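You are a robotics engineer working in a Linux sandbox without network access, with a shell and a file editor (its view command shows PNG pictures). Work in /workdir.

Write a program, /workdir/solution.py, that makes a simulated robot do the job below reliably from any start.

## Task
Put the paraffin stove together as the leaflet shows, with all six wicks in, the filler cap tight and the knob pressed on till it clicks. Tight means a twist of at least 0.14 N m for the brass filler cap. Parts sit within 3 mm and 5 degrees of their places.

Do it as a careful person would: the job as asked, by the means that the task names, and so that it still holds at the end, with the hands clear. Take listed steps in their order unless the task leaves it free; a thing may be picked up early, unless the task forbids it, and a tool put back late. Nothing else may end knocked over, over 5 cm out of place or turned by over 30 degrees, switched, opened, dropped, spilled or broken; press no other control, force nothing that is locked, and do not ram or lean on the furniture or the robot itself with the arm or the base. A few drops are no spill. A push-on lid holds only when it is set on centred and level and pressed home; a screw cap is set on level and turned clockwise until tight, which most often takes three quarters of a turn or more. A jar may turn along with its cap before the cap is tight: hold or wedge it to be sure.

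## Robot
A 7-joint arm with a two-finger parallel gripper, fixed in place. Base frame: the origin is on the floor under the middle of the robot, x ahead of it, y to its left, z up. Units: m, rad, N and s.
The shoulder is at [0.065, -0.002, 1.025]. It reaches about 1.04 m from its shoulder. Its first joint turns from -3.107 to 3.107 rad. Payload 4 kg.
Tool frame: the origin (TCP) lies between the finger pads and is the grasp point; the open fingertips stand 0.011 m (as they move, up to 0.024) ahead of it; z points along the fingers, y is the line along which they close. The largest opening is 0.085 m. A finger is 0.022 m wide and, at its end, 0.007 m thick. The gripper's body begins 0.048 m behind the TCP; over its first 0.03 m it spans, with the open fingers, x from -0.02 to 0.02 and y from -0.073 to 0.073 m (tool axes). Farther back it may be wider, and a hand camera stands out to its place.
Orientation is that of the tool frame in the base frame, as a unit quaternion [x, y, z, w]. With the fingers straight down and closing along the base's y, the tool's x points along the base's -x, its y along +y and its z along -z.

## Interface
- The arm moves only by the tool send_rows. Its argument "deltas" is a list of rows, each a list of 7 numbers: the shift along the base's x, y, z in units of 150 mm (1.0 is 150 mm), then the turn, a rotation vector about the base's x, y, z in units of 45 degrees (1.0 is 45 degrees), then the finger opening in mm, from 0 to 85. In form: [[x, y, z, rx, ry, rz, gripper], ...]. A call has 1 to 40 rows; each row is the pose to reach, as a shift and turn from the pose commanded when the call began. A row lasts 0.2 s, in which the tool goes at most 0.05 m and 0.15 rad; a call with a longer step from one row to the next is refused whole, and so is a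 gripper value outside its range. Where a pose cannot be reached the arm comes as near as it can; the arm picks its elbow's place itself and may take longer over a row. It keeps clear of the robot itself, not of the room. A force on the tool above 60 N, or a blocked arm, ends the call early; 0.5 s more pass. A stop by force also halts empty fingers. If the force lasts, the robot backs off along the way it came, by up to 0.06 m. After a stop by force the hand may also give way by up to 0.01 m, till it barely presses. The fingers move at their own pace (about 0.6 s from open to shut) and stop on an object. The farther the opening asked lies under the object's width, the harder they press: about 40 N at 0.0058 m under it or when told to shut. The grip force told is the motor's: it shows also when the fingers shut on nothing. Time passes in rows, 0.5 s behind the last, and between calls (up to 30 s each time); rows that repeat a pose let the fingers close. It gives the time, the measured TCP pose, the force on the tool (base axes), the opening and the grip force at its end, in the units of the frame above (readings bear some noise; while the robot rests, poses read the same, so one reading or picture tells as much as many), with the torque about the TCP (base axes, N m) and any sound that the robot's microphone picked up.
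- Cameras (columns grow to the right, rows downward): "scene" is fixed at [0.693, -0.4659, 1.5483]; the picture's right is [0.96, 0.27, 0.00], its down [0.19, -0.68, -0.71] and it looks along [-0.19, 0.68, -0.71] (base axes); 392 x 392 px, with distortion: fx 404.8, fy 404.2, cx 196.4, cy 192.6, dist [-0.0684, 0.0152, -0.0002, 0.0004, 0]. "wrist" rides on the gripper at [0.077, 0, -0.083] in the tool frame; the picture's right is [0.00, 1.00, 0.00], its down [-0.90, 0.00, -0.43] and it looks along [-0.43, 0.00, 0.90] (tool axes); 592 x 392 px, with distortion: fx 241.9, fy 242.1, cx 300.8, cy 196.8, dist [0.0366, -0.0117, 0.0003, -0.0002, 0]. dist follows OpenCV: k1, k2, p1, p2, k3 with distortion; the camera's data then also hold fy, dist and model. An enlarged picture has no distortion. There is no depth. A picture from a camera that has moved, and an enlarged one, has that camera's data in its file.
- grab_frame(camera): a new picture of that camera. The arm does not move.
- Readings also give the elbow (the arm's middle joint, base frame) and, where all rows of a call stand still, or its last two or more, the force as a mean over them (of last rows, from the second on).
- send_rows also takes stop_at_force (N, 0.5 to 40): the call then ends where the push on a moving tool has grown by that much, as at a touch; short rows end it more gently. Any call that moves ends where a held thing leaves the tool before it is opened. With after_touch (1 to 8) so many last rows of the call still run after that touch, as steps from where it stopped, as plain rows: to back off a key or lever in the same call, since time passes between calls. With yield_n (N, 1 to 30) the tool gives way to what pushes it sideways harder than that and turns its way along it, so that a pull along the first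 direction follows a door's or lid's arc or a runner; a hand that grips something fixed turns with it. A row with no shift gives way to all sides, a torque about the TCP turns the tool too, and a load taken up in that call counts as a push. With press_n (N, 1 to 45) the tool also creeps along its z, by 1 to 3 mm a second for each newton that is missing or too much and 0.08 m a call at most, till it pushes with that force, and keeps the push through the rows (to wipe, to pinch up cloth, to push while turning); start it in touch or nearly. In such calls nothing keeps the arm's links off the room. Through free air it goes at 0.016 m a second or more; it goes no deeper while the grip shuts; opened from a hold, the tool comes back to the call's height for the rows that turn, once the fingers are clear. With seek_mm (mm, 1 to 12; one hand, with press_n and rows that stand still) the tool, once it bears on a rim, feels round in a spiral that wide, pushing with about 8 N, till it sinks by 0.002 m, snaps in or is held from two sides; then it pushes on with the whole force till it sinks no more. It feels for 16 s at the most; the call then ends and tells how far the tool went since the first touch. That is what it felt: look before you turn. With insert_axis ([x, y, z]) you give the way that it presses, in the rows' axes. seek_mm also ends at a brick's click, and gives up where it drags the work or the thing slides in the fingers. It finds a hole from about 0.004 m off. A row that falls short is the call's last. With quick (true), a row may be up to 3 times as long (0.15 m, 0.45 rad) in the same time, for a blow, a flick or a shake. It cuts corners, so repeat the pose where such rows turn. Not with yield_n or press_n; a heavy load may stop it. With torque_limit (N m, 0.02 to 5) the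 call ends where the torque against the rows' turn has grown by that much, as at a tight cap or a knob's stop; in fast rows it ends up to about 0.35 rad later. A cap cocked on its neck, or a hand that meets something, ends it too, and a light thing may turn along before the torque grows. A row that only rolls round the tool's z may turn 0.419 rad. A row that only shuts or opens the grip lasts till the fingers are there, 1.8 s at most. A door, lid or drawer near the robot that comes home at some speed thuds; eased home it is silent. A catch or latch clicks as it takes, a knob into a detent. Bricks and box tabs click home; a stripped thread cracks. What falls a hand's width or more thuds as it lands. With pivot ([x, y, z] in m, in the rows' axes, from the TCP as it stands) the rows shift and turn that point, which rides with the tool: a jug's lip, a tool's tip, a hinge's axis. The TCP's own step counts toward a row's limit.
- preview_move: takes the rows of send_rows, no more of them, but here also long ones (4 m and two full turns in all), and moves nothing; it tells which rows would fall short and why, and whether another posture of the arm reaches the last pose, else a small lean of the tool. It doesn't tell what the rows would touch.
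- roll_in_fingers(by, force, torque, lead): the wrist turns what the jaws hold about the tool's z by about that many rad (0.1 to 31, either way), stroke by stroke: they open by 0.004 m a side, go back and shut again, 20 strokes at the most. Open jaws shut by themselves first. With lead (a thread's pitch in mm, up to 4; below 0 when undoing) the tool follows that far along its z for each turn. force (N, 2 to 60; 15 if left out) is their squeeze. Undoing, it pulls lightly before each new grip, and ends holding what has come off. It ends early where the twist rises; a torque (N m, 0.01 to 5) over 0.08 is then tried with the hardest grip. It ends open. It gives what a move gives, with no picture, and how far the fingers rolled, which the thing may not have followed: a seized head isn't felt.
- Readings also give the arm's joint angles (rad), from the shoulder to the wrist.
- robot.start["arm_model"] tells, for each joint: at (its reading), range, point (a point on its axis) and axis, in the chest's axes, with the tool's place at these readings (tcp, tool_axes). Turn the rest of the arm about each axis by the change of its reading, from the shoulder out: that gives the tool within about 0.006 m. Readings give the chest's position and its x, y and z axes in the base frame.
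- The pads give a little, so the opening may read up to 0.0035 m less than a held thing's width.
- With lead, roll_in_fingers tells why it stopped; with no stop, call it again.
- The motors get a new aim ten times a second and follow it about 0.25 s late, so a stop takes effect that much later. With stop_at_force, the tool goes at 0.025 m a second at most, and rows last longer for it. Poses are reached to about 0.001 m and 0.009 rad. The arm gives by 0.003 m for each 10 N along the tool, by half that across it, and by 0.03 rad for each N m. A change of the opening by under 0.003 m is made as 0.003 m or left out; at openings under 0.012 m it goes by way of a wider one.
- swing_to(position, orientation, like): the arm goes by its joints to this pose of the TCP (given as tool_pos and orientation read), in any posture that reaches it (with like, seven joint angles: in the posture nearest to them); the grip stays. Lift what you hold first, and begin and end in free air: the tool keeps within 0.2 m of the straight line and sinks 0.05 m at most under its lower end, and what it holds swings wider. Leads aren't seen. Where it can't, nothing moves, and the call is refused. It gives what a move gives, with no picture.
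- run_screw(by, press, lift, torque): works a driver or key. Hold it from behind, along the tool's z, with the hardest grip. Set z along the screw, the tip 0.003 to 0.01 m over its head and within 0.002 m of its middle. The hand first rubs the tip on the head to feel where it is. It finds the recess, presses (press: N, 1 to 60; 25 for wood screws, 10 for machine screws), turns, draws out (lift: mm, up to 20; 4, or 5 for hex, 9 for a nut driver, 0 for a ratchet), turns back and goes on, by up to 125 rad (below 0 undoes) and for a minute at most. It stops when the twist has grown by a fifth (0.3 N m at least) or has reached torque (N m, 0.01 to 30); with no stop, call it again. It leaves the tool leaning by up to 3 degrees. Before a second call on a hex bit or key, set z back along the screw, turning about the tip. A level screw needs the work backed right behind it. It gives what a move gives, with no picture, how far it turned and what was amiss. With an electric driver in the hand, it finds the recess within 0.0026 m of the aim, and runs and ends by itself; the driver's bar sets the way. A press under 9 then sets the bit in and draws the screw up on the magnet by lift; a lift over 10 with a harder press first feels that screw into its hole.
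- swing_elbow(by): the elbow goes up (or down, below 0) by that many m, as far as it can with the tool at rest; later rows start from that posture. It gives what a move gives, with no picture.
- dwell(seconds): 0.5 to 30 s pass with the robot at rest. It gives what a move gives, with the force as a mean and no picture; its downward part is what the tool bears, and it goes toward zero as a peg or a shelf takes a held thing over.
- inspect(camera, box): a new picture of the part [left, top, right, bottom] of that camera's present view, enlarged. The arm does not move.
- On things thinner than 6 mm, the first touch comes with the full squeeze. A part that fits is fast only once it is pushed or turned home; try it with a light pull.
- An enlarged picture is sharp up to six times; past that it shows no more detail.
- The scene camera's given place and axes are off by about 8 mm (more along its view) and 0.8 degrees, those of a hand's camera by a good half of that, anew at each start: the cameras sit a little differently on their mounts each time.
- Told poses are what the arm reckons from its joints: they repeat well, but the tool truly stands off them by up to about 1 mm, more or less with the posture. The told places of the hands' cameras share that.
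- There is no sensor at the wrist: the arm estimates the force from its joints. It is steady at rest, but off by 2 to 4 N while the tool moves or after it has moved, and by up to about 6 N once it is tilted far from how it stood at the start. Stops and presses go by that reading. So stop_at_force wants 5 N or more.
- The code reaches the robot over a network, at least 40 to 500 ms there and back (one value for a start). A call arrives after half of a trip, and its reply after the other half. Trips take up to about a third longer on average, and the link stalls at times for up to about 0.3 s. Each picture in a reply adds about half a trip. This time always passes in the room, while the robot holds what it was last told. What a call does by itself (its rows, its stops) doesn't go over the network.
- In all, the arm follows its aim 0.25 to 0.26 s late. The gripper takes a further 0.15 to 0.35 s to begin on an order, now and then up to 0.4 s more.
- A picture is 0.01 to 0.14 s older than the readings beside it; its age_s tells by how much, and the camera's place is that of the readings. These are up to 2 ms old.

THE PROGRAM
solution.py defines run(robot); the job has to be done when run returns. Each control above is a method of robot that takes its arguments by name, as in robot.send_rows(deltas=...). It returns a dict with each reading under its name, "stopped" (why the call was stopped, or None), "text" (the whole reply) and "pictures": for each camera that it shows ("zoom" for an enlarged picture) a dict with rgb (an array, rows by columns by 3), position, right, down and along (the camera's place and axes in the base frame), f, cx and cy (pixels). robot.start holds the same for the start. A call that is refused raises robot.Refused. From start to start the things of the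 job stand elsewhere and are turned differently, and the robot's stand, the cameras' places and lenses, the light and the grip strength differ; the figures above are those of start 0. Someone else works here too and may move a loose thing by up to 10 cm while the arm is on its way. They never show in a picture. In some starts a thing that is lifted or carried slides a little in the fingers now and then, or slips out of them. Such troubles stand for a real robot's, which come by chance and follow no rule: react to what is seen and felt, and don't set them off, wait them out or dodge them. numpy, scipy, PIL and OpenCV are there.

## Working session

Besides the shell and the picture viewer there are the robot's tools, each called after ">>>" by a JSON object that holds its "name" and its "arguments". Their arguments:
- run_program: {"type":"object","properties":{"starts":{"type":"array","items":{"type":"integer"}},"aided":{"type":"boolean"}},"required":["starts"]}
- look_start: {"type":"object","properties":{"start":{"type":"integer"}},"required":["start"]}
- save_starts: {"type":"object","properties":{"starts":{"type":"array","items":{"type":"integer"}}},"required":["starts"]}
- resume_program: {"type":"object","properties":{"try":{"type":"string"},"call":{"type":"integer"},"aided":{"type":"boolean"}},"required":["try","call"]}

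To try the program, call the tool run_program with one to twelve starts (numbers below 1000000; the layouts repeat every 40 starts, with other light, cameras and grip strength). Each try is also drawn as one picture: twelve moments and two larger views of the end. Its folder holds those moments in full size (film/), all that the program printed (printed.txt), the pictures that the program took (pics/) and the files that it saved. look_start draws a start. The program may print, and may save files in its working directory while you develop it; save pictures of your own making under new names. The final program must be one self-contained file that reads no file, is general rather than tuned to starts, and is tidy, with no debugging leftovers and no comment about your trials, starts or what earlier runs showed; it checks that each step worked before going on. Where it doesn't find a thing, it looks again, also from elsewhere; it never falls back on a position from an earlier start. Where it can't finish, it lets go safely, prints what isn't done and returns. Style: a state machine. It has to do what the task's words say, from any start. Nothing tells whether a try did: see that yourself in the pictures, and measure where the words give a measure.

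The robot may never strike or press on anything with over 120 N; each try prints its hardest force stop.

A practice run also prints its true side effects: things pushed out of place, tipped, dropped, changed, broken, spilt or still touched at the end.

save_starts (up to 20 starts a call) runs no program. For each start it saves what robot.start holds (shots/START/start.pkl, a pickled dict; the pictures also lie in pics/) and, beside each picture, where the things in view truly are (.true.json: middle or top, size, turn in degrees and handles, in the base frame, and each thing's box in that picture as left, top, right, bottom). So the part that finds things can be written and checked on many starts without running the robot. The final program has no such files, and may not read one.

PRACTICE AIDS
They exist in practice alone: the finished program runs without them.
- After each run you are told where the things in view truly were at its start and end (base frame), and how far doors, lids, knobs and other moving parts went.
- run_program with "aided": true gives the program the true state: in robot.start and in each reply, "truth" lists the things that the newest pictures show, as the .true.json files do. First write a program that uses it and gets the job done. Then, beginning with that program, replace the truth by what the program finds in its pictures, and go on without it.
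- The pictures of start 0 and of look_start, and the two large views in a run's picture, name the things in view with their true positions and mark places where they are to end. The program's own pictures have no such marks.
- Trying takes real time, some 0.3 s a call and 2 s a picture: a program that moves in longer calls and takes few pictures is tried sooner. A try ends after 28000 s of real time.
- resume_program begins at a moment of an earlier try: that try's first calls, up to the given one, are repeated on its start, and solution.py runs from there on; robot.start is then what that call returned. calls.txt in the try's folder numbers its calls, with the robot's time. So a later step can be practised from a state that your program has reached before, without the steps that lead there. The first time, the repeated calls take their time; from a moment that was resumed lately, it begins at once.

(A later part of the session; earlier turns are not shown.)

```bash
cd /workdir; cat src/a_head.py src/b_geom.py src/c_shapes.py
```

```text
"""Puts the paraffin stove together in the leaflet's order.

Every part has a model of its edges and colours. The wrist camera finds the parts with these models, measures each
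one again just before it is gripped and once more in the hand, and checks it on its seat. A state machine takes one
part after the other through find, pick, carry, seat, fasten and check.

Poses are 4 x 4 matrices in the base frame. Lengths are in metres, those in the tables of shapes in millimetres.
"""
from collections import namedtuple
from functools import cached_property
from itertools import product

import cv2
import numpy as np
from scipy import ndimage
from scipy.spatial.transform import Rotation

MM = 0.001
DEG = np.pi / 180
UP = np.array([0.0, 0.0, 1.0])
SHOULDER = np.array([0.065, -0.002, 1.025])


# ---------------------------------------------------------------- geometry

def norm(v):
    return np.linalg.norm(v, axis=-1)


def unit(v):
    v = np.asarray(v, float)
    return v / np.maximum(norm(v), 1e-12)[..., None]


def wrap(angle, period=2 * np.pi):
    return (angle + period / 2) % period - period / 2


def compass(angle):
    """Level unit vectors at these angles from the x axis."""
    return np.stack([np.cos(angle), np.sin(angle), np.zeros_like(angle, float)], -1)


def bearing(v):
    return float(np.arctan2(v[1], v[0]))


def angle_between(a, b):
    return float(np.arctan2(norm(np.cross(a, b)), np.dot(a, b)))


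def flat_distance(a, b):
    return float(np.hypot(a[0] - b[0], a[1] - b[1]))


def at_height(point, z):
    return np.array([point[0], point[1], z], float)


def frame(origin=(0, 0, 0), rotvec=(0, 0, 0)):
    pose = np.eye(4)
    pose[:3, :3] = cv2.Rodrigues(np.array(rotvec, float))[0]
    pose[:3, 3] = origin
    return pose


def spin(angle):
    return frame(rotvec=UP * angle)


def origin(pose):
    return pose[:3, 3].copy()


def axis(pose):
    return pose[:3, 2].copy()


def yaw(pose):
    return bearing(pose[:3, 0])


def rotvec_of(pose):
    return Rotation.from_matrix(pose[:3, :3]).as_rotvec()


def inverse(pose):
    return np.linalg.inv(pose)


def apply(pose, points):
    return np.asarray(points) @ pose[:3, :3].T + pose[:3, 3]


def moved(pose, shift):
    pose = pose.copy()
    pose[:3, 3] += shift
    return pose


def turned(pose, rotvec, pivot):
    return frame(pivot, rotvec) @ frame(-np.asarray(pivot)) @ pose


def swing(a, b):
    """The rotation vector of the shortest turn from direction a to direction b."""
    return unit(np.cross(a, b)) * angle_between(a, b)


def grid(half, step, u=(1, 0, 0), v=(0, 1, 0)):
    """Shifts that fill a square in the plane of u and v."""
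    ticks = np.arange(-round(half / step), round(half / step) + 1) * step
    return (ticks[:, None, None] * np.array(u) + ticks[None, :, None] * np.array(v)).reshape(-1, 3)


def hand_down(point, heading, pitch=0.0):
    """The tool at a point, fingers down, its camera toward heading; pitch swings the fingers to the camera's side."""
    return frame(point, UP * heading) @ frame(rotvec=(np.pi, 0, 0)) @ frame(rotvec=(0, pitch, 0))


def heading_of(tool):
    return bearing(tool[:3, 1]) + np.pi / 2


def azimuth_of(point):
    return bearing(point - SHOULDER)


def rod_coordinates(points, rods):
    """For each point and each rod: the distance along the rod's axis from its foot, and the offset from the axis."""
    offset = np.asarray(points)[..., None, :] - rods[:, 0:3]
    along = (offset * rods[:, 3:6]).sum(-1)
    return along, offset - along[..., None] * rods[:, 3:6]


def place_rods(pose, rods):
    """Rods are hollow cylinders, one to a row: foot (3), direction (3), length, inner radius, outer radius."""
    return np.hstack([apply(pose, rods[:, 0:3]), rods[:, 3:6] @ pose[:3, :3].T, rods[:, 6:]])


def rod_distances(points, rods):
    """How far each point is from each rod; below zero inside it."""
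    along, offset = rod_coordinates(points, rods)
    radius = norm(offset)
    across = np.maximum(radius - rods[:, 8], np.where(rods[:, 7] > 0, rods[:, 7] - radius, -1))
    beyond = np.maximum(-along, along - rods[:, 6])
    return np.hypot(np.maximum(across, 0), np.maximum(beyond, 0)) + np.minimum(np.maximum(across, beyond), 0)


def behind_rods(points, eye, rods):
    """Whether the line from each point to the eye runs through one of the rods."""
    along, offset = rod_coordinates(points, rods)
    eye_along, eye_offset = rod_coordinates(eye, rods)
    rise, run = eye_along - along + 1e-12, eye_offset - offset
    ends = np.stack([-along / rise, (rods[:, 6] - along) / rise])
    first, last = np.maximum(ends.min(0), 0), np.minimum(ends.max(0), 1)
    speed = (run * run).sum(-1) + 1e-12
    nearest = -(offset * run).sum(-1) / speed
    miss = (offset * offset).sum(-1) - nearest ** 2 * speed

    def share_within(radius):
        half = np.sqrt(np.maximum(radius ** 2 - miss, 0) / speed)
        return np.maximum(np.minimum(last, nearest + half) - np.maximum(first, nearest - half), 0)

    inside = share_within(rods[:, 8] - 0.2 * MM) - share_within(rods[:, 7])
    return (inside * norm(eye - points)[:, None] > 1.5 * MM).any(1)


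def behind_boxes(points, eye, boxes):
    """Whether the line from each point to the eye runs through one of the boxes, given as pairs of corners."""
    ends = (boxes - points[:, None, None]) / (eye - points + 1e-12)[:, None, None]
    return (np.maximum(ends.min(2).max(-1), 0) < np.minimum(ends.max(2).min(-1), 1)).any(1)


# ---------------------------------------------------------------- what the things look like

COLOURS = {
    "red": lambda r, g, b: (r > 2.2 * g + 8) & (r > 2.2 * b + 8),
    "brass": lambda r, g, b: (r > 1.15 * g) & (r < 2.2 * g) & (r > 2.4 * b + 8),
    "green": lambda r, g, b: (g > 1.45 * r + 3) & (g > 1.15 * b),
    "wood": lambda r, g, b: (r > 1.02 * g) & (g > 1.15 * b) & (r < 4 * b) & (r > 90),
    "white": lambda r, g, b: (b > 0.72 * r) & (r > 0.97 * b) & (r > 140),
    "black": lambda r, g, b: (r < 55) & (g < 45) & (b < 45) & (g < 1.3 * r + 4),
    "dull": lambda r, g, b: (r < 2 * b + 5) & (b < r + 2) & (g < 1.05 * r + 2) & (g > 0.7 * r) & (r > 20) & (r < 140),
    "grey": lambda r, g, b: (r < 1.5 * b + 10) & (b < 1.4 * r + 10) & (g < 1.25 * r + 8) & (g > 0.7 * r - 8),
}
COLOURS.update({"not " + name: lambda r, g, b, test=COLOURS[name]: ~test(r, g, b) for name in ("red", "brass", "wood")})
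EDGE_BINS = 8

# An edge's cue is the mix of red, green and blue that is stronger inside the edge than outside it.
ANY, LIGHT, RED, GREEN, BLUE = np.zeros(3), unit([1, 1, 1]), *np.eye(3)
REDDER, GREENER, WARMER = unit([1, -1, 0]), unit([-1, 1, 0]), unit([1, 0, -1])


class Shape:
    """The edges, colours and solids of a rigid thing. Its z runs up its axis from its foot."""

    def __init__(self):
        self.edges = np.zeros((0, 12))      # point, tangent, outward direction, cue
        self.sides = np.zeros((0, 5))       # radius, height, cue of points on the outline of a round side
        self.paints = np.zeros((0, 4))      # point, layer of its colour
        self.rods = np.zeros((0, 9))

    @staticmethod
    def _round(radius):
        count = int(np.clip(8 * np.sqrt(radius), 12, 60))
        return compass((np.arange(count) + 0.5) * 2 * np.pi / count)

    def _add_edges(self, points, tangents, outward, cue):
        rows = np.hstack(np.broadcast_arrays(points * MM, tangents, outward, cue))
        self.edges = np.vstack([self.edges, rows])
        return self

    def rim(self, radius, z, cue=ANY, at=0):
        out = self._round(radius)
        return self._add_edges(at + out * radius + UP * z, np.cross(UP, out), out, cue)

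    def line(self, a, b, outward):
        along = np.subtract(b, a)
        return self._add_edges(np.linspace(a, b, int(norm(along) / 7) + 2), unit(along), unit(outward), ANY)

    def side(self, radius, bottom, top, cue=ANY):
        heights = np.linspace(bottom, top, int(1.5 * np.sqrt(top - bottom)) + 1)
        self.sides = np.vstack([self.sides] + [[radius * MM, z * MM, *cue] for z in heights])
        return self

    def dab(self, colour, *points):
        layer = EDGE_BINS + list(COLOURS).index(colour)
        self.paints = np.vstack([self.paints, np.c_[np.multiply(points, MM), np.full(len(points), layer)]])
        return self

    def paint(self, colour, radius, *heights, at=0):
        return self.dab(colour, *[at + out * radius + UP * z for z in heights for out in self._round(radius)[::2]])

    def rod(self, a, b, inner, outer):
        along = np.subtract(b, a)
        row = [*np.multiply(a, MM), *unit(along), norm(along) * MM, inner * MM, outer * MM]
        self.rods = np.vstack([self.rods, row])
        return self

    def tube(self, inner, outer, bottom, top, at=0):
        return self.rod(at + UP * bottom, at + UP * top, inner, outer)

    def include(self, other, pose):
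        """Adds another shape at a pose, all but the outlines of its round sides."""
        turn = pose[:3, :3].T
        edges = other.edges
        self.edges = np.vstack([self.edges, np.c_[apply(pose, edges[:, 0:3]), edges[:, 3:6] @ turn,
                                                  edges[:, 6:9] @ turn, edges[:, 9:12]]])
        self.paints = np.vstack([self.paints, np.c_[apply(pose, other.paints[:, :3]), other.paints[:, 3]]])
        self.rods = np.vstack([self.rods, place_rods(pose, other.rods)])

    def edges_from(self, eye):
        """All edges as they appear from a point in the shape's own frame."""
        rows = [self.edges]
        radius, z, cue = self.sides[:, 0:1], self.sides[:, 1:2], self.sides[:, 2:]
        aside = np.arccos(np.minimum(radius[:, 0] / max(norm(eye[:2]), 1e-6), 1))
        for sign in (-1, 1):
            out = compass(bearing(eye) + sign * aside)
            rows.append(np.hstack(np.broadcast_arrays(out * radius + UP * z, UP, out, cue))[aside > 0.5])
        return np.vstack(rows)

    @cached_property
    def skin(self):
        """Points on the outside of the solids."""
        points = []
        for rod in self.rods:
            ring = apply(frame(rod[0:3], swing(UP, rod[3:6])), self._round(rod[8] / MM)[::2] * rod[8])
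            points += [ring + rod[3:6] * along for along in np.linspace(0, rod[6], int(rod[6] / 0.035) + 2)]
        return np.vstack(points)


DECK = 85
TUBES = [33 * compass(angle * DEG) for angle in range(0, 360, 60)]
SOCKETS = [82 * compass(angle * DEG) for angle in (90, 210, 330)]
NECK = 84 * compass(-90 * DEG)
SPINDLE = 84 * compass(30 * DEG)
RACK_HOLES = [np.array([x, y, 0.0]) for x in range(-84, 85, 42) for y in (-22, 22)]


def tank_shape():
    shape = Shape().tube(0, 104, 0, 48).tube(0, 95, 48, 56).tube(0, 24.5, 56, DECK).tube(41.1, 61.5, 56, DECK)
    shape.tube(0, 16.4, DECK, 92).tube(47.7, 52.4, DECK, 92).tube(0, 3, 56, 99, SPINDLE).tube(0, 11, 56, 100, NECK)
    shape.rim(16.4, 92).rim(41.1, DECK, -LIGHT).rim(52.4, 92).rim(61.5, DECK, REDDER)
    shape.rim(104.1, 48, GREENER).rim(8.7, 100, -RED, NECK).rim(11, 100, RED, NECK)
    shape.paint("green", 72, 62).paint("green", 92, 57).paint("brass", 10, 100, at=NECK)
    for at in TUBES:
        shape.rim(8.56, DECK, RED, at).tube(5.3, 8.56, 56, DECK, at)
    for at in SOCKETS:
        shape.rim(7.96, DECK, -GREEN, at).rim(10.6, DECK, GREEN, at).tube(6.3, 10.6, 56, DECK, at)
    return shape


def rack_shape():
    shape = Shape()
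    for sign in (-1, 1):
        shape.line((-98, 40 * sign, 22), (98, 40 * sign, 22), (0, sign, 0))
        shape.line((100.5 * sign, -38, 22), (100.5 * sign, 38, 22), (sign, 0, 0))
    for x, y in product(range(-63, 64, 42), (-28, 0, 28)):
        shape.dab("wood", (x, y, 22))
    for x, y in [*product((-80, -30, 30, 80), (-53, 53)), *product((-113, 113), (-20, 20))]:
        shape.dab("not wood", (x, y, 0))
    for at in RACK_HOLES:
        shape.tube(0, 20, 0, 21.5, at)
    return shape


def knob_shape():
    shape = Shape().tube(0, 13.9, 0, 16.5).tube(0, 12.4, 16.5, 18)
    shape.rim(13.9, 16.5, RED).rim(13.9, 0, REDDER).side(14.2, 2, 15, REDDER)
    return shape.paint("red", 10, 18).paint("red", 4, 18).paint("red", 14, 8).paint("not red", 17, 0, -1)


def cap_shape():
    shape = Shape().tube(0, 15.8, 0, 15.8).tube(0, 14.8, 15.8, 17)
    shape.rim(16, 16, RED).rim(15.8, -0.5, WARMER).side(16, 2, 14, WARMER)
    return shape.paint("brass", 12, 17).paint("brass", 5, 17).paint("not brass", 19, 0, -1)


def wick_shape():
    shape = Shape().tube(0, 5, 3, 52).tube(0, 4, 0, 54)
    shape.rim(4, 54.2).rim(4.95, 16.6, -ANY).rim(5, 3.8).side(4.95, 19, 51).side(4.95, 5, 15)
    return shape.paint("white", 2.5, 54).paint("white", 5, 28, 38, 48).paint("brass", 5, 6, 12)


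def inner_shape():
    shape = Shape().tube(0, 23, 0, 59).tube(0, 22, 59, 60)
    shape.rim(21.9, 60.2).rim(23, 58).rim(22.9, 0).side(23, 4, 56)
    return shape.paint("dull", 17, 60).paint("dull", 8, 60)


def outer_shape():
    shape = Shape().tube(41.5, 44.4, 0, 70)
    shape.rim(41.5, 70).rim(44.4, 70).rim(41.5, 0).rim(44.4, 0).side(44.4, 4, 66)
    return shape.paint("grey", 43, 70)


def chimney_shape():
    shape = Shape().tube(56.1, 59, 0, 95)
    shape.rim(56.1, 95, -GREEN).rim(59, 95).rim(56.1, 0, -GREENER).rim(59, 0, GREENER).side(59, 4, 91, GREENER)
    return shape.paint("green", 57.5, 95).paint("green", 59, 45).paint("green", 56, 45)


def leg_shape():
    shape = Shape().tube(0, 6, 0, 132).tube(0, 9, 132, 135).tube(0, 4, 135, 139).tube(0, 2.5, 139, 143).tube(0, 1, 143, 147)
    shape.rim(8.9, 135).rim(4.1, 135.4).rim(1, 147).rim(6, 1.8).side(5.95, 4, 66).side(5.95, 70, 128)
    return shape.paint("grey", 6.5, 135).paint("grey", 6, 30, 60, 90)


def ring_shape():
    shape = Shape().tube(61.9, 104.8, 0, 4).tube(101.4, 104.8, 4, 16.6)
    shape.rim(61.9, 0, LIGHT).rim(61.9, 4, LIGHT).rim(104.8, 16.6, -LIGHT).rim(104.8, 0, -LIGHT)
    for at in SOCKETS:
        shape.rim(4.7, 3, ANY, at)
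    return shape.paint("black", 70, 4).paint("black", 95, 4)


def pan_shape():
    shape = Shape().tube(52.7, 71, 0, 10.6).rim(52.7, 10.6).rim(71, 10.6).paint("grey", 62, 10.6)
    for quarter in range(4):
        along, across = compass(quarter * 90 * DEG), compass((quarter + 1) * 90 * DEG)
        shape.rod(UP * 28.5, UP * 28.5 + along * 71, 0, 2.5).rod(UP * 20, UP * 20 + along * 71, 0, 2.5)
        for out in (across, -across):
            shape.line(along * 8 + out * 2.5 + UP * 31, along * 68 + out * 2.5 + UP * 31, out)
    return shape


class Kind:
    """A kind of thing and how it is held.

    symmetry: the turn about its axis after which it looks the same (0 if it is round).
    contacts: points (mm) on which the pads may close, along the shape's y, also after any turn of grip_turn.
    width, opening, release: the jaws' opening (mm) on it, on the way to it and on letting go.
    leans: angles (degrees) between the fingers and its axis, the best first.
    floor: the least height (mm) of the fingertips over the table when it is picked up standing.
    """

    def __init__(self, name, shape, symmetry=0, contacts=(), grip_turn=15, width=0, opening=0, release=0,
                 leans=(), floor=2.5):
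        self.name, self.shape, self.symmetry = name, shape, symmetry * DEG
        self.contacts, self.grip_turn = np.multiply(contacts, MM), grip_turn * DEG
        self.width, self.opening, self.release = width * MM, opening * MM, release * MM
        self.leans, self.floor = np.multiply(leans, DEG), floor * MM


TANK = Kind("tank", tank_shape(), symmetry=360)
RACK = Kind("rack", rack_shape(), symmetry=180)
KNOB = Kind("knob", knob_shape(), contacts=[(0, 0, 11)], width=27.5, opening=42, release=36, leans=(10, 0, 20, 30))
CAP = Kind("filler cap", cap_shape(), contacts=[(0, 0, 10.5)], width=31.6, opening=46, release=40,
           leans=(10, 0, 20, 30))
WICK = Kind("wick", wick_shape(), contacts=[(0, 0, 48)], width=10, opening=22, release=17, leans=(15, 25, 5))
INNER = Kind("inner sleeve", inner_shape(), contacts=[(0, 0, 46)], width=45.2, opening=60, release=56,
             leans=(15, 25, 5))
OUTER = Kind("outer sleeve", outer_shape(), contacts=[(0, 43, 61), (0, -43, 61)], width=4, opening=18, release=13,
             leans=(10, 20, 0))
CHIMNEY = Kind("chimney", chimney_shape(), contacts=[(0, 57.5, 84), (0, -57.5, 84)], width=2.5, opening=18,
               release=13, leans=(10, 20, 0))
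LEG = Kind("leg", leg_shape(), contacts=[(0, 0, 128)], width=17.7, opening=30, release=27, leans=(15, 25, 5))
RING = Kind("top ring", ring_shape(), symmetry=120, contacts=[(0, 103.1, 12), (0, -103.1, 12)], width=2.5,
            opening=16, release=13, leans=(0, 10), floor=4.5)
PAN = Kind("pan support", pan_shape(), symmetry=90, contacts=[(-24, 0, 20)], grip_turn=90, width=6, opening=20,
           release=16, leans=(25, 15, 35, 45))

# seat: where the part's foot comes to rest (mm, tank's frame). entry: its foot's height where it meets its guide.
# slack: how far over its seat it may be let go.
Step = namedtuple("Step", "kind seat entry slack")
STEPS = [
    Step(KNOB, SPINDLE + UP * 89.4, 99, 2.5),
    Step(CAP, NECK + UP * 92, 100, 2.5),
    *[Step(WICK, TUBES[k] + UP * 55, 85, 14) for k in (1, 2, 0, 3, 5, 4)],
    Step(INNER, UP * DECK, 109, 3),
    Step(OUTER, UP * DECK, 109, 3),
    Step(CHIMNEY, UP * DECK, 106, 3),
    *[Step(LEG, at + UP * 55, 85, 14) for at in SOCKETS],
    Step(RING, UP * 190, 202, 3.5),
    Step(PAN, UP * 188, 200, 3.5),
]
```

```bash
cd /workdir; cat src/d_view.py src/e_arm.py
```

```text
# ---------------------------------------------------------------- pictures

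def fingertip(width):
    """How far the fingertips stand ahead of the TCP at this opening."""
    return np.sqrt(0.0575 ** 2 - (width / 2 - 0.0057) ** 2) - 0.033


def finger_boxes(width):
    """Boxes in the tool frame round what the wrist camera sees of the hand."""
    tip, half = fingertip(width), width / 2
    one_side = np.array([
        [[-0.012, half - 0.0005, tip - 0.040], [0.012, half + 0.009, tip + 0.001]],
        [[-0.009, half, tip - 0.040], [0.009, half + 0.016, tip - 0.004]],
        [[-0.020, max(half - 0.008, 0.003), -0.1], [0.020, 0.075, tip - 0.039]],
        [[-0.030, 0.0, -0.1], [0.030, 0.04, -0.066]]])
    return np.vstack([one_side, one_side * [1, -1, 1]])


class Mount:
    """Where a camera truly sits, seen from where the robot tells that it sits."""

    def __init__(self):
        self.offset = np.eye(4)


class View:
    """A picture, with its camera and the hand that shows in it."""

    def __init__(self, picture, mount, tool=None, width=None):
        self.rgb = picture["rgb"]
        self.focal, self.centre = picture["f"], np.array([picture["cx"], picture["cy"]])
        self.size = np.array(self.rgb.shape[1::-1])
        self.told = frame(picture["position"])
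        u, _, vt = np.linalg.svd(np.transpose([picture["right"], picture["down"], picture["along"]]))
        self.told[:3, :3] = u @ vt
        self.mount, self.tool, self.width = mount, tool, width
        self._layers = {}

    @property
    def camera(self):
        return self.told @ self.mount.offset

    @cached_property
    def smooth(self):
        return cv2.GaussianBlur(self.rgb.astype(np.float32), (0, 0), 1.1)

    @cached_property
    def _edges(self):
        """The picture's edge pixels, and the direction across each in units of a bin."""
        tone = np.sqrt(self.smooth + 10) * 250
        dx, dy = cv2.Sobel(tone, -1, 1, 0), cv2.Sobel(tone, -1, 0, 1)
        xx, xy, yy = (dx * dx).sum(2), (dx * dy).sum(2), (dy * dy).sum(2)
        strength = np.sqrt(xx + yy)
        across = np.arctan2(2 * xy, xx - yy) / 2
        floor = np.clip(np.percentile(strength, 25), 30, 150)
        slope = [np.clip(strength * part(across), -32000, 32000).astype(np.int16) for part in (np.cos, np.sin)]
        return cv2.Canny(*slope, 2.5 * floor, 5 * floor, L2gradient=True) > 0, across * EDGE_BINS / np.pi

    def region_of(self, seeds):
        """The smooth patches of the picture in which these points lie."""
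        tone = np.log(cv2.GaussianBlur(self.smooth, (0, 0), 0.8) + 25)
        slope = norm(np.dstack([cv2.Sobel(tone, -1, 1, 0), cv2.Sobel(tone, -1, 0, 1)])) / 8
        smooth = cv2.erode((slope < 0.035).astype(np.uint8), np.ones((3, 3)))
        labels = cv2.connectedComponents(smooth, connectivity=4)[1]
        pixels = self.project(seeds)
        columns, rows = pixels[self.holds(pixels)].astype(int).T
        votes = np.bincount(labels[rows, columns], minlength=labels.max() + 1)
        votes[0] = 0
        return cv2.dilate((votes >= 4)[labels].astype(np.uint8), np.ones((5, 5))) > 0

    def layer(self, index):
        """Each pixel's distance from the nearest edge of one direction, or from the nearest pixel of one colour."""
        if index not in self._layers:
            if index < EDGE_BINS:
                edges, across = self._edges
                marked = edges & (abs(wrap(across - index, EDGE_BINS)) < 0.85)
            else:
                marked = list(COLOURS.values())[index - EDGE_BINS](*cv2.split(self.smooth))
            self._layers[index] = np.minimum(cv2.distanceTransform((~marked).astype(np.uint8), cv2.DIST_L2, 3), 999)
        return self._layers[index]

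    def pixels(self, local):
        """Where points given in the camera's frame fall in the picture."""
        return local[..., :2] / np.maximum(local[..., 2:], 1e-3) * self.focal + self.centre

    def project(self, points):
        return self.pixels(apply(inverse(self.camera), points))

    def holds(self, pixels, margin=2):
        return ((pixels >= margin) & (pixels < self.size - 1 - margin)).all(-1)

    def looks(self, colour, points):
        """Which of these points show in that colour."""
        pixels = self.project(points)
        columns, rows = np.clip(pixels, 0, self.size - 1).astype(int).T
        return self.holds(pixels) & COLOURS[colour](*self.smooth[rows, columns].T)

    def on_plane(self, pixels, z):
        """The points at height z that these pixels show."""
        rays = np.c_[(pixels - self.centre) / self.focal, np.ones(len(pixels))] @ self.camera[:3, :3].T
        return origin(self.camera) + rays * (z - self.camera[2, 3]) / np.minimum(rays[:, 2:], -1e-3)

    def unhidden(self, points, rods):
        """Which points neither the hand nor one of these solids hides."""
        eye = origin(self.camera)
        hidden = behind_rods(points, eye, rods)
        if self.tool is not None:
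            to_tool = inverse(self.tool)
            hidden |= behind_boxes(apply(to_tool, points), apply(to_tool, eye), finger_boxes(self.width))
        return ~hidden

    def edges_of(self, shape, pose, blockers):
        """The unhidden edges of a shape: points (own frame), the same in the camera's frame, pixel normals, cues."""
        edges = shape.edges_from(apply(inverse(pose), origin(self.camera)))
        edges = edges[self.unhidden(apply(pose, edges[:, 0:3]), np.vstack([place_rods(pose, shape.rods), blockers]))]
        to_camera = inverse(self.camera) @ pose
        local = apply(to_camera, edges[:, 0:3])
        sight_plane = np.cross(local, edges[:, 3:6] @ to_camera[:3, :3].T)
        sight_plane *= np.sign((sight_plane * (edges[:, 6:9] @ to_camera[:3, :3].T)).sum(1) + 1e-12)[:, None]
        return edges[:, 0:3], local, unit(sight_plane[:, :2]), edges[:, 9:12]

    def paints_of(self, shape, pose, blockers):
        """The unhidden colour marks of a shape: points in the camera's frame, and layers."""
        points = apply(pose, shape.paints[:, :3])
        seen = self.unhidden(points, np.vstack([place_rods(pose, shape.rods), blockers]))
        return apply(inverse(self.camera), points[seen]), shape.paints[seen, 3].astype(int)

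    def agreement(self, local, layers, shifts, tolerance):
        """For each shift of these marks: how many agree with the picture, and how many lie in it."""
        hits, counts = np.zeros(len(shifts)), np.zeros(len(shifts))
        shifts = (shifts @ self.camera[:3, :3]).astype(np.float32)
        for index in np.unique(layers):
            marks = local[layers == index].astype(np.float32)
            x, y, z = (marks[:, k, None] + shifts[:, k] for k in range(3))
            scale = np.float32(self.focal) / np.maximum(z, 1e-3)
            u, v = x * scale + np.float32(self.centre[0]), y * scale + np.float32(self.centre[1])
            distance = cv2.remap(self.layer(index), u, v, cv2.INTER_NEAREST, borderValue=-1)
            limit = tolerance * scale + 1.2 if index < EDGE_BINS else tolerance * scale / 2 + 1
            inside = distance >= 0
            hits += (np.maximum(1 - (distance / limit) ** 2, 0) * inside).sum(0)
            counts += inside.sum(0)
        return np.array([hits, counts])

    def find_edges(self, pixels, normals, cues, reach):
        """Looks along each normal, up to reach pixels either way, for an edge: its offset, and a weight."""
        steps = np.arange(-np.ceil(reach) - 1, np.ceil(reach) + 1.1, 0.5)
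        line = (pixels[:, None] + steps[:, None] * normals[:, None]).astype(np.float32)
        colours = cv2.remap(self.smooth, line[..., 0], line[..., 1], cv2.INTER_LINEAR)
        fall = (colours[:, :-4] - colours[:, 4:]) / 2
        strength = np.where(cues.any(1)[:, None], (fall * cues[:, None]).sum(2), norm(fall) * 0.8)
        before, here, after = strength[:, :-2], strength[:, 1:-1], strength[:, 2:]
        steps = steps[3:-3]
        peaks = (here >= before) & (here > after) & (here > 1.2)
        merit = np.sqrt(np.maximum(here, 0)) * peaks * np.exp(-0.7 * (steps / reach) ** 2)
        best = np.arange(len(pixels)), merit.argmax(1)
        bend = np.minimum(before[best] - 2 * here[best] + after[best], -1e-6)
        offsets = steps[best[1]] + 0.25 * (before[best] - after[best]) / bend * peaks[best]
        inside = self.holds(line[:, 0]) & self.holds(line[:, -1])
        return offsets, peaks[best] * inside * np.minimum(here[best] / 5, 1)


# ---------------------------------------------------------------- finding shapes in pictures

NO_RODS = np.zeros((0, 9))
NO_SHIFT = np.zeros((1, 3))
CELL = 0.09
Match = namedtuple("Match", "score pose")


def match(views, shape, pose, shifts=NO_SHIFT, tolerance=0.7 * MM, blockers=NO_RODS):
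    """Tries a shape at each shift from a pose and gives the best; a score of 1 is full agreement."""
    edge, paint = np.zeros((2, len(shifts))), np.zeros((2, len(shifts)))
    extent = np.vstack([apply(pose, shape.skin), origin(pose) + shifts[[0, -1]] * 1.5])
    for view in views:
        corners = view.project(extent)
        if (corners.max(0) < 0).any() or (corners.min(0) > view.size).any():
            continue
        _, local, normals, _ = view.edges_of(shape, pose, blockers)
        bins = np.round(np.arctan2(normals[:, 1], normals[:, 0]) * EDGE_BINS / np.pi).astype(int) % EDGE_BINS
        edge += view.agreement(local, bins, shifts, tolerance)
        paint += view.agreement(*view.paints_of(shape, pose, blockers), shifts, tolerance)
    few = 0.08 * (len(shape.edges) + 2 * len(shape.sides))
    scores = edge[0] / (edge[1] + few) * (paint[0] + 1) / (paint[1] + 1.5)
    return Match(scores.max(), moved(pose, shifts[scores.argmax()]))


def best_match(views, shape, poses, shifts=NO_SHIFT, tolerance=0.7 * MM, blockers=NO_RODS):
    return max((match(views, shape, pose, shifts, tolerance, blockers) for pose in poses), key=lambda m: m.score)


def sight(view, shape, pose, reach, blockers):
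    """Pairs a shape's edge points with edges in a picture, each given as a plane through the camera."""
    points, local, normals, cues = view.edges_of(shape, pose, blockers)
    seen = view.holds(view.pixels(local))
    if not seen.any():
        return view, points[seen], local[seen], np.zeros(0)
    points, local, normals, cues = points[seen], local[seen], normals[seen], cues[seen]
    pixels, pixel_size = view.pixels(local), np.median(local[:, 2]) / view.focal
    offsets, weights = view.find_edges(pixels, normals, cues, max(reach / pixel_size, 1.5))
    rays = (pixels + offsets[:, None] * normals - view.centre) / view.focal
    planes = unit(np.c_[normals, -(normals * rays).sum(1)])
    return view, points, planes, weights / (0.4 * MM + pixel_size) ** 2


def fit(views, shape, pose, play, pivot=None, blockers=NO_RODS, reaches=(1.5, 1, 0.6, 0.5), apparent=None):
    """Moves a shape till its edges lie on those in the pictures.

    play tells how far the pose may be off: three shifts (mm) and three turns (degrees) in the frame pivot.
    reaches tell how far (mm) edges are looked for in each round. Given the pose at which the shape appears in each
    single view, the camera's mount is fitted too.
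    """
    pivot = pose if pivot is None else pivot
    mount = views[0].mount
    play = np.r_[play, (4, 4, 8, 0.6, 0.6, 0.6) if apparent else np.zeros(6)] * np.tile(np.repeat([MM, DEG], 3), 2)
    change = np.r_[np.zeros(6), origin(mount.offset), rotvec_of(mount.offset)]
    fitted = pose
    for number, reach in enumerate(np.multiply(reaches, MM)):
        apart = apparent and number == 0
        sights = [sight(view, shape, apparent[k] if apart else fitted, reach, blockers) for k, view in enumerate(views)]
        for softness in (30, 10, 3, 1, 1, 1) if apart else (1, 1, 1, 1):
            matrix, vector = np.eye(12), -change / np.maximum(play, 1e-9) * (play > 0)
            for view, points, planes, weights in sights:
                to_camera = inverse(view.camera)
                local = apply(to_camera @ fitted, points)
                errors = (local * planes).sum(1)
                pivot_planes = planes @ (to_camera @ pivot)[:3, :3]
                levers = apply(inverse(pivot) @ fitted, points) - change[:3]
                slopes = play * np.c_[pivot_planes, np.cross(levers, pivot_planes), -planes, -np.cross(local, planes)]
                weighted = slopes.T * (weights / (1 + (3 * errors / reach / softness) ** 2))
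                matrix, vector = matrix + weighted @ slopes, vector - weighted @ errors
            change += play * np.linalg.solve(matrix, vector)
            fitted = pivot @ frame(change[0:3], change[3:6]) @ inverse(pivot) @ pose
            if apparent:
                mount.offset = frame(change[6:9], change[9:12])
    return Match(match(views, shape, fitted, blockers=blockers).score, fitted)


def scan(views, shape, stances, cells, step, count, blockers=NO_RODS):
    """Tries a shape in each of its stances all over these cells and gives the best matches that lie apart."""
    shifts = grid(CELL / 2, step)
    found = [match(views, shape, moved(stance, cell), shifts, step * 0.7, blockers)
             for cell, stance in product(cells, stances)]
    best = []
    for candidate in sorted(found, key=lambda m: -m.score):
        if len(best) < count and all(abs(candidate.pose - other.pose)[:3].max() > 4 * step for other in best):
            best.append(candidate)
    return best


def settle(views, shape, pose, reach, turn=0.0, blockers=NO_RODS):
    """Fits a thing that rests as in this pose, but may stand up to reach away and be turned up to turn."""
    middle = shape.skin.mean(0)
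    step = max(reach / 12, 0.8 * MM)
    poses = [turned(pose, UP * angle, apply(pose, middle)) for angle in np.arange(-turn, turn + 1e-6, 2 * DEG)]
    rough = best_match(views, shape, poses, grid(reach, step), max(step, 1.2 * MM), blockers).pose
    return fit(views, shape, rough, (3, 3, 0.3, 0, 0, 2 if turn else 0), frame(apply(rough, middle)), blockers)


# ---------------------------------------------------------------- the arm

UPPER_ARM, FOREARM, WRIST_TO_TCP = 0.4208, 0.3143, 0.31
ROW_TURN = 0.13
GRIP_DEPTH = 8 * MM     # from the point that is gripped to the fingertips


class Trouble(Exception):
    """A step did not go as planned."""


class Slipped(Trouble):
    """The part has left the fingers."""


def strain(tool):
    """How awkward a tool pose is for the arm with its elbow up; infinite where it is out of reach."""
    wrist = origin(tool) - WRIST_TO_TCP * axis(tool) - SHOULDER
    stretch = norm(wrist)
    if not 0.27 < stretch < 0.722:
        return np.inf
    side = unit(np.cross(UP, wrist))
    droop = np.arccos((FOREARM ** 2 + stretch ** 2 - UPPER_ARM ** 2) / (2 * FOREARM * stretch))
    forearm = apply(frame(rotvec=side * droop), unit(wrist))
    hinge = np.cross(forearm, axis(tool))
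    bend, twist, roll = angle_between(forearm, axis(tool)), angle_between(hinge, side), angle_between(hinge, -tool[:3, 1])
    if not 0.15 < bend < 2.0 or twist > 1.9 or roll > 2.8:
        return np.inf
    return max(stretch - 0.68, 0) * 25 + max(bend - 1.7, 0) * 3 + 0.15 * roll + max(roll - 2.1, 0) * 2


def hand_balls(width):
    """Balls (centre in the tool frame, radius) that fill the hand at this opening."""
    tip, half = fingertip(width) / MM, width / 2 / MM
    finger = [(x, half + 3.5, tip - back, 3.8) for x in (-7.5, 0, 7.5) for back in (3.5, 10, 17, 25, 33)]
    finger += [(0, half + 7.5, tip - back, 6) for back in (13, 21, 29, 37)]
    finger += [(x, half + 7, tip - 50, 10) for x in (-9, 9)] + [(x, half / 2 + 11, -55, 10) for x in (-9, 9)]
    finger += [(0, half + 20, tip - 50, 10), (0, 38 + 0.6 * half, -50, 10), (0, 52 + 0.25 * half, -70, 12)]
    finger += [(0, 20, -75, 25), (70, 25, -168, 22)]
    body = [(0, 0, z, 47) for z in (-118, -160, -210, -260, -310)]
    body += [(84, 0, -94, 19), (57, 0, -105, 9), (-48, 0, -95, 24)]
    return np.vstack([finger, np.multiply(finger, (1, -1, 1, 1)), body]) * MM


def place_balls(pose, balls):
    return np.c_[apply(pose, balls[:, :3]), balls[:, 3]]


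def blend(a, b, shares):
    """Poses between two tool poses. The hand turns the way that does not wind up its wrist."""
    azimuth_a, azimuth_b = azimuth_of(origin(a)), azimuth_of(origin(b))
    turn = wrap(heading_of(b) - azimuth_b) - wrap(heading_of(a) - azimuth_a) + wrap(azimuth_b - azimuth_a)
    if abs(wrap(turn)) < 0.5:
        turn = wrap(turn)
    rest = rotvec_of(inverse(spin(turn) @ a) @ b)
    poses = [spin(turn * share) @ a @ frame(rotvec=rest * share) for share in shares]
    for pose, share in zip(poses, shares):
        pose[:3, 3] = origin(a) + (origin(b) - origin(a)) * share
    return poses


def turn_along(poses):
    return sum(norm(rotvec_of(inverse(a) @ b)) for a, b in zip(poses, poses[1:]))


class Arm:
    """The robot's controls and cameras, in poses of the base frame."""

    def __init__(self, robot):
        self.robot = robot
        self.sounds = []
        self.holding = False
        self._read(robot.start)
        self.opening = min(self.width, 0.085)
        self.mount = Mount()
        self.finder = View(robot.start["pictures"]["wrist"], self.mount)
        self.camera_in_tool = inverse(self.tool) @ self.finder.told

    def _read(self, reply):
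        self.tool = frame(reply["tool_pos"], Rotation.from_quat(reply["orientation"]).as_rotvec())
        self.force, self.width = np.array(reply["wrist_force"]), reply["gripper_width"]
        self.sounds.append(str(reply.get("heard") or ""))
        return reply

    def has_heard(self, word):
        return any(word in sound for sound in self.sounds)

    def _send(self, poses, **options):
        rows = [[*(origin(pose) - origin(self.tool)) / 0.15, *rotvec_of(pose @ inverse(self.tool)) / (np.pi / 4),
                 self.opening / MM] for pose in poses]
        reply = self._read(self.robot.send_rows(deltas=np.array(rows).tolist(), **options))
        if self.holding and self.width < 0.6 * MM:
            raise Slipped("the fingers are empty")
        if "out of reach" in reply["text"]:
            raise Trouble("the arm fell short")
        return reply["stopped"]

    def follow(self, waypoints, step=0.04, **options):
        """Goes through these poses. Gives the reason if the robot stopped on the way."""
        poses = []
        for a, b in zip([self.tool, *waypoints], waypoints):
            turn = turn_along(blend(a, b, np.linspace(0, 1, 5)))
            count = int(max(norm(origin(b) - origin(a)) / step, turn / ROW_TURN)) + 1
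            poses += blend(a, b, np.arange(1, count + 1) / count)
        while poses:
            count = 38 if turn_along(poses[:38]) < 2.7 else 20
            batch, poses = poses[:count], poses[count:]
            stopped = self._send(batch if poses else batch + batch[-1:], **options)
            if stopped:
                return stopped
        return None

    def move(self, *waypoints, step=0.04):
        stopped = self.follow(waypoints, step)
        if stopped:
            raise (Slipped if self.holding and "left" in stopped else Trouble)(stopped)

    def feel(self, pose, limit=6):
        """Goes gently to a pose and stops at a touch. Tells whether there was one."""
        stopped = self.follow([pose], 4 * MM, stop_at_force=limit)
        if stopped and self.holding and "left" in stopped:
            raise Slipped(stopped)
        return stopped is not None

    def nudge(self, shift):
        """Shifts the aim a little and waits, so that the force read is the one at rest."""
        self._send([moved(self.tool, shift)] * 2)

    def set_opening(self, opening):
        self.holding, self.opening = False, opening
        self._send([self.tool])

    def swing_to(self, pose):
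        """Goes to a pose by the joints, ending with the elbow up and the wrist unwound."""
        azimuth = azimuth_of(origin(pose))
        like = [azimuth, 0.3, 0.0, 1.4, 0.0, 1.3, float(wrap(heading_of(pose) - azimuth))]
        orientation = Rotation.from_matrix(pose[:3, :3]).as_quat()
        self._read(self.robot.swing_to(position=origin(pose).tolist(), orientation=orientation.tolist(), like=like))

    def screw(self, turns, torque, lead):
        """Turns what lies between the fingers clockwise. Tells whether the twist rose to the torque."""
        reply = self._read(self.robot.roll_in_fingers(by=2 * np.pi * turns, force=20, torque=torque, lead=lead))
        self.opening = min(self.width, 0.085)
        return "torque" in (reply["stopped"] or "")

    def photo(self, points=None, margin=0.0):
        """A wrist picture, enlarged to these points and a margin round them."""
        size = self.finder.size
        low, high = np.zeros(2), size
        if points is not None:
            local = apply(inverse(self.tool @ self.camera_in_tool @ self.mount.offset), points)
            pixels = np.clip(self.finder.pixels(local), 0, size)
            middle = (pixels.min(0) + pixels.max(0)) / 2
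            half = np.ptp(pixels, axis=0) * 0.52 + margin * self.finder.focal / max(np.median(local[:, 2]), 0.05)
            half = size * np.clip((half / size).max(), 1 / 11, 1 / 2)
            middle = np.clip(middle, half, size - half)
            low, high = middle - half, middle + half
        reply = self.robot.inspect(camera="wrist", box=np.r_[low, high].round().astype(int).tolist())
        return View(reply["pictures"]["zoom"], self.mount, self.tool, self.width)

    def scene(self):
        return View(self.robot.grab_frame(camera="scene")["pictures"]["scene"], Mount())
```

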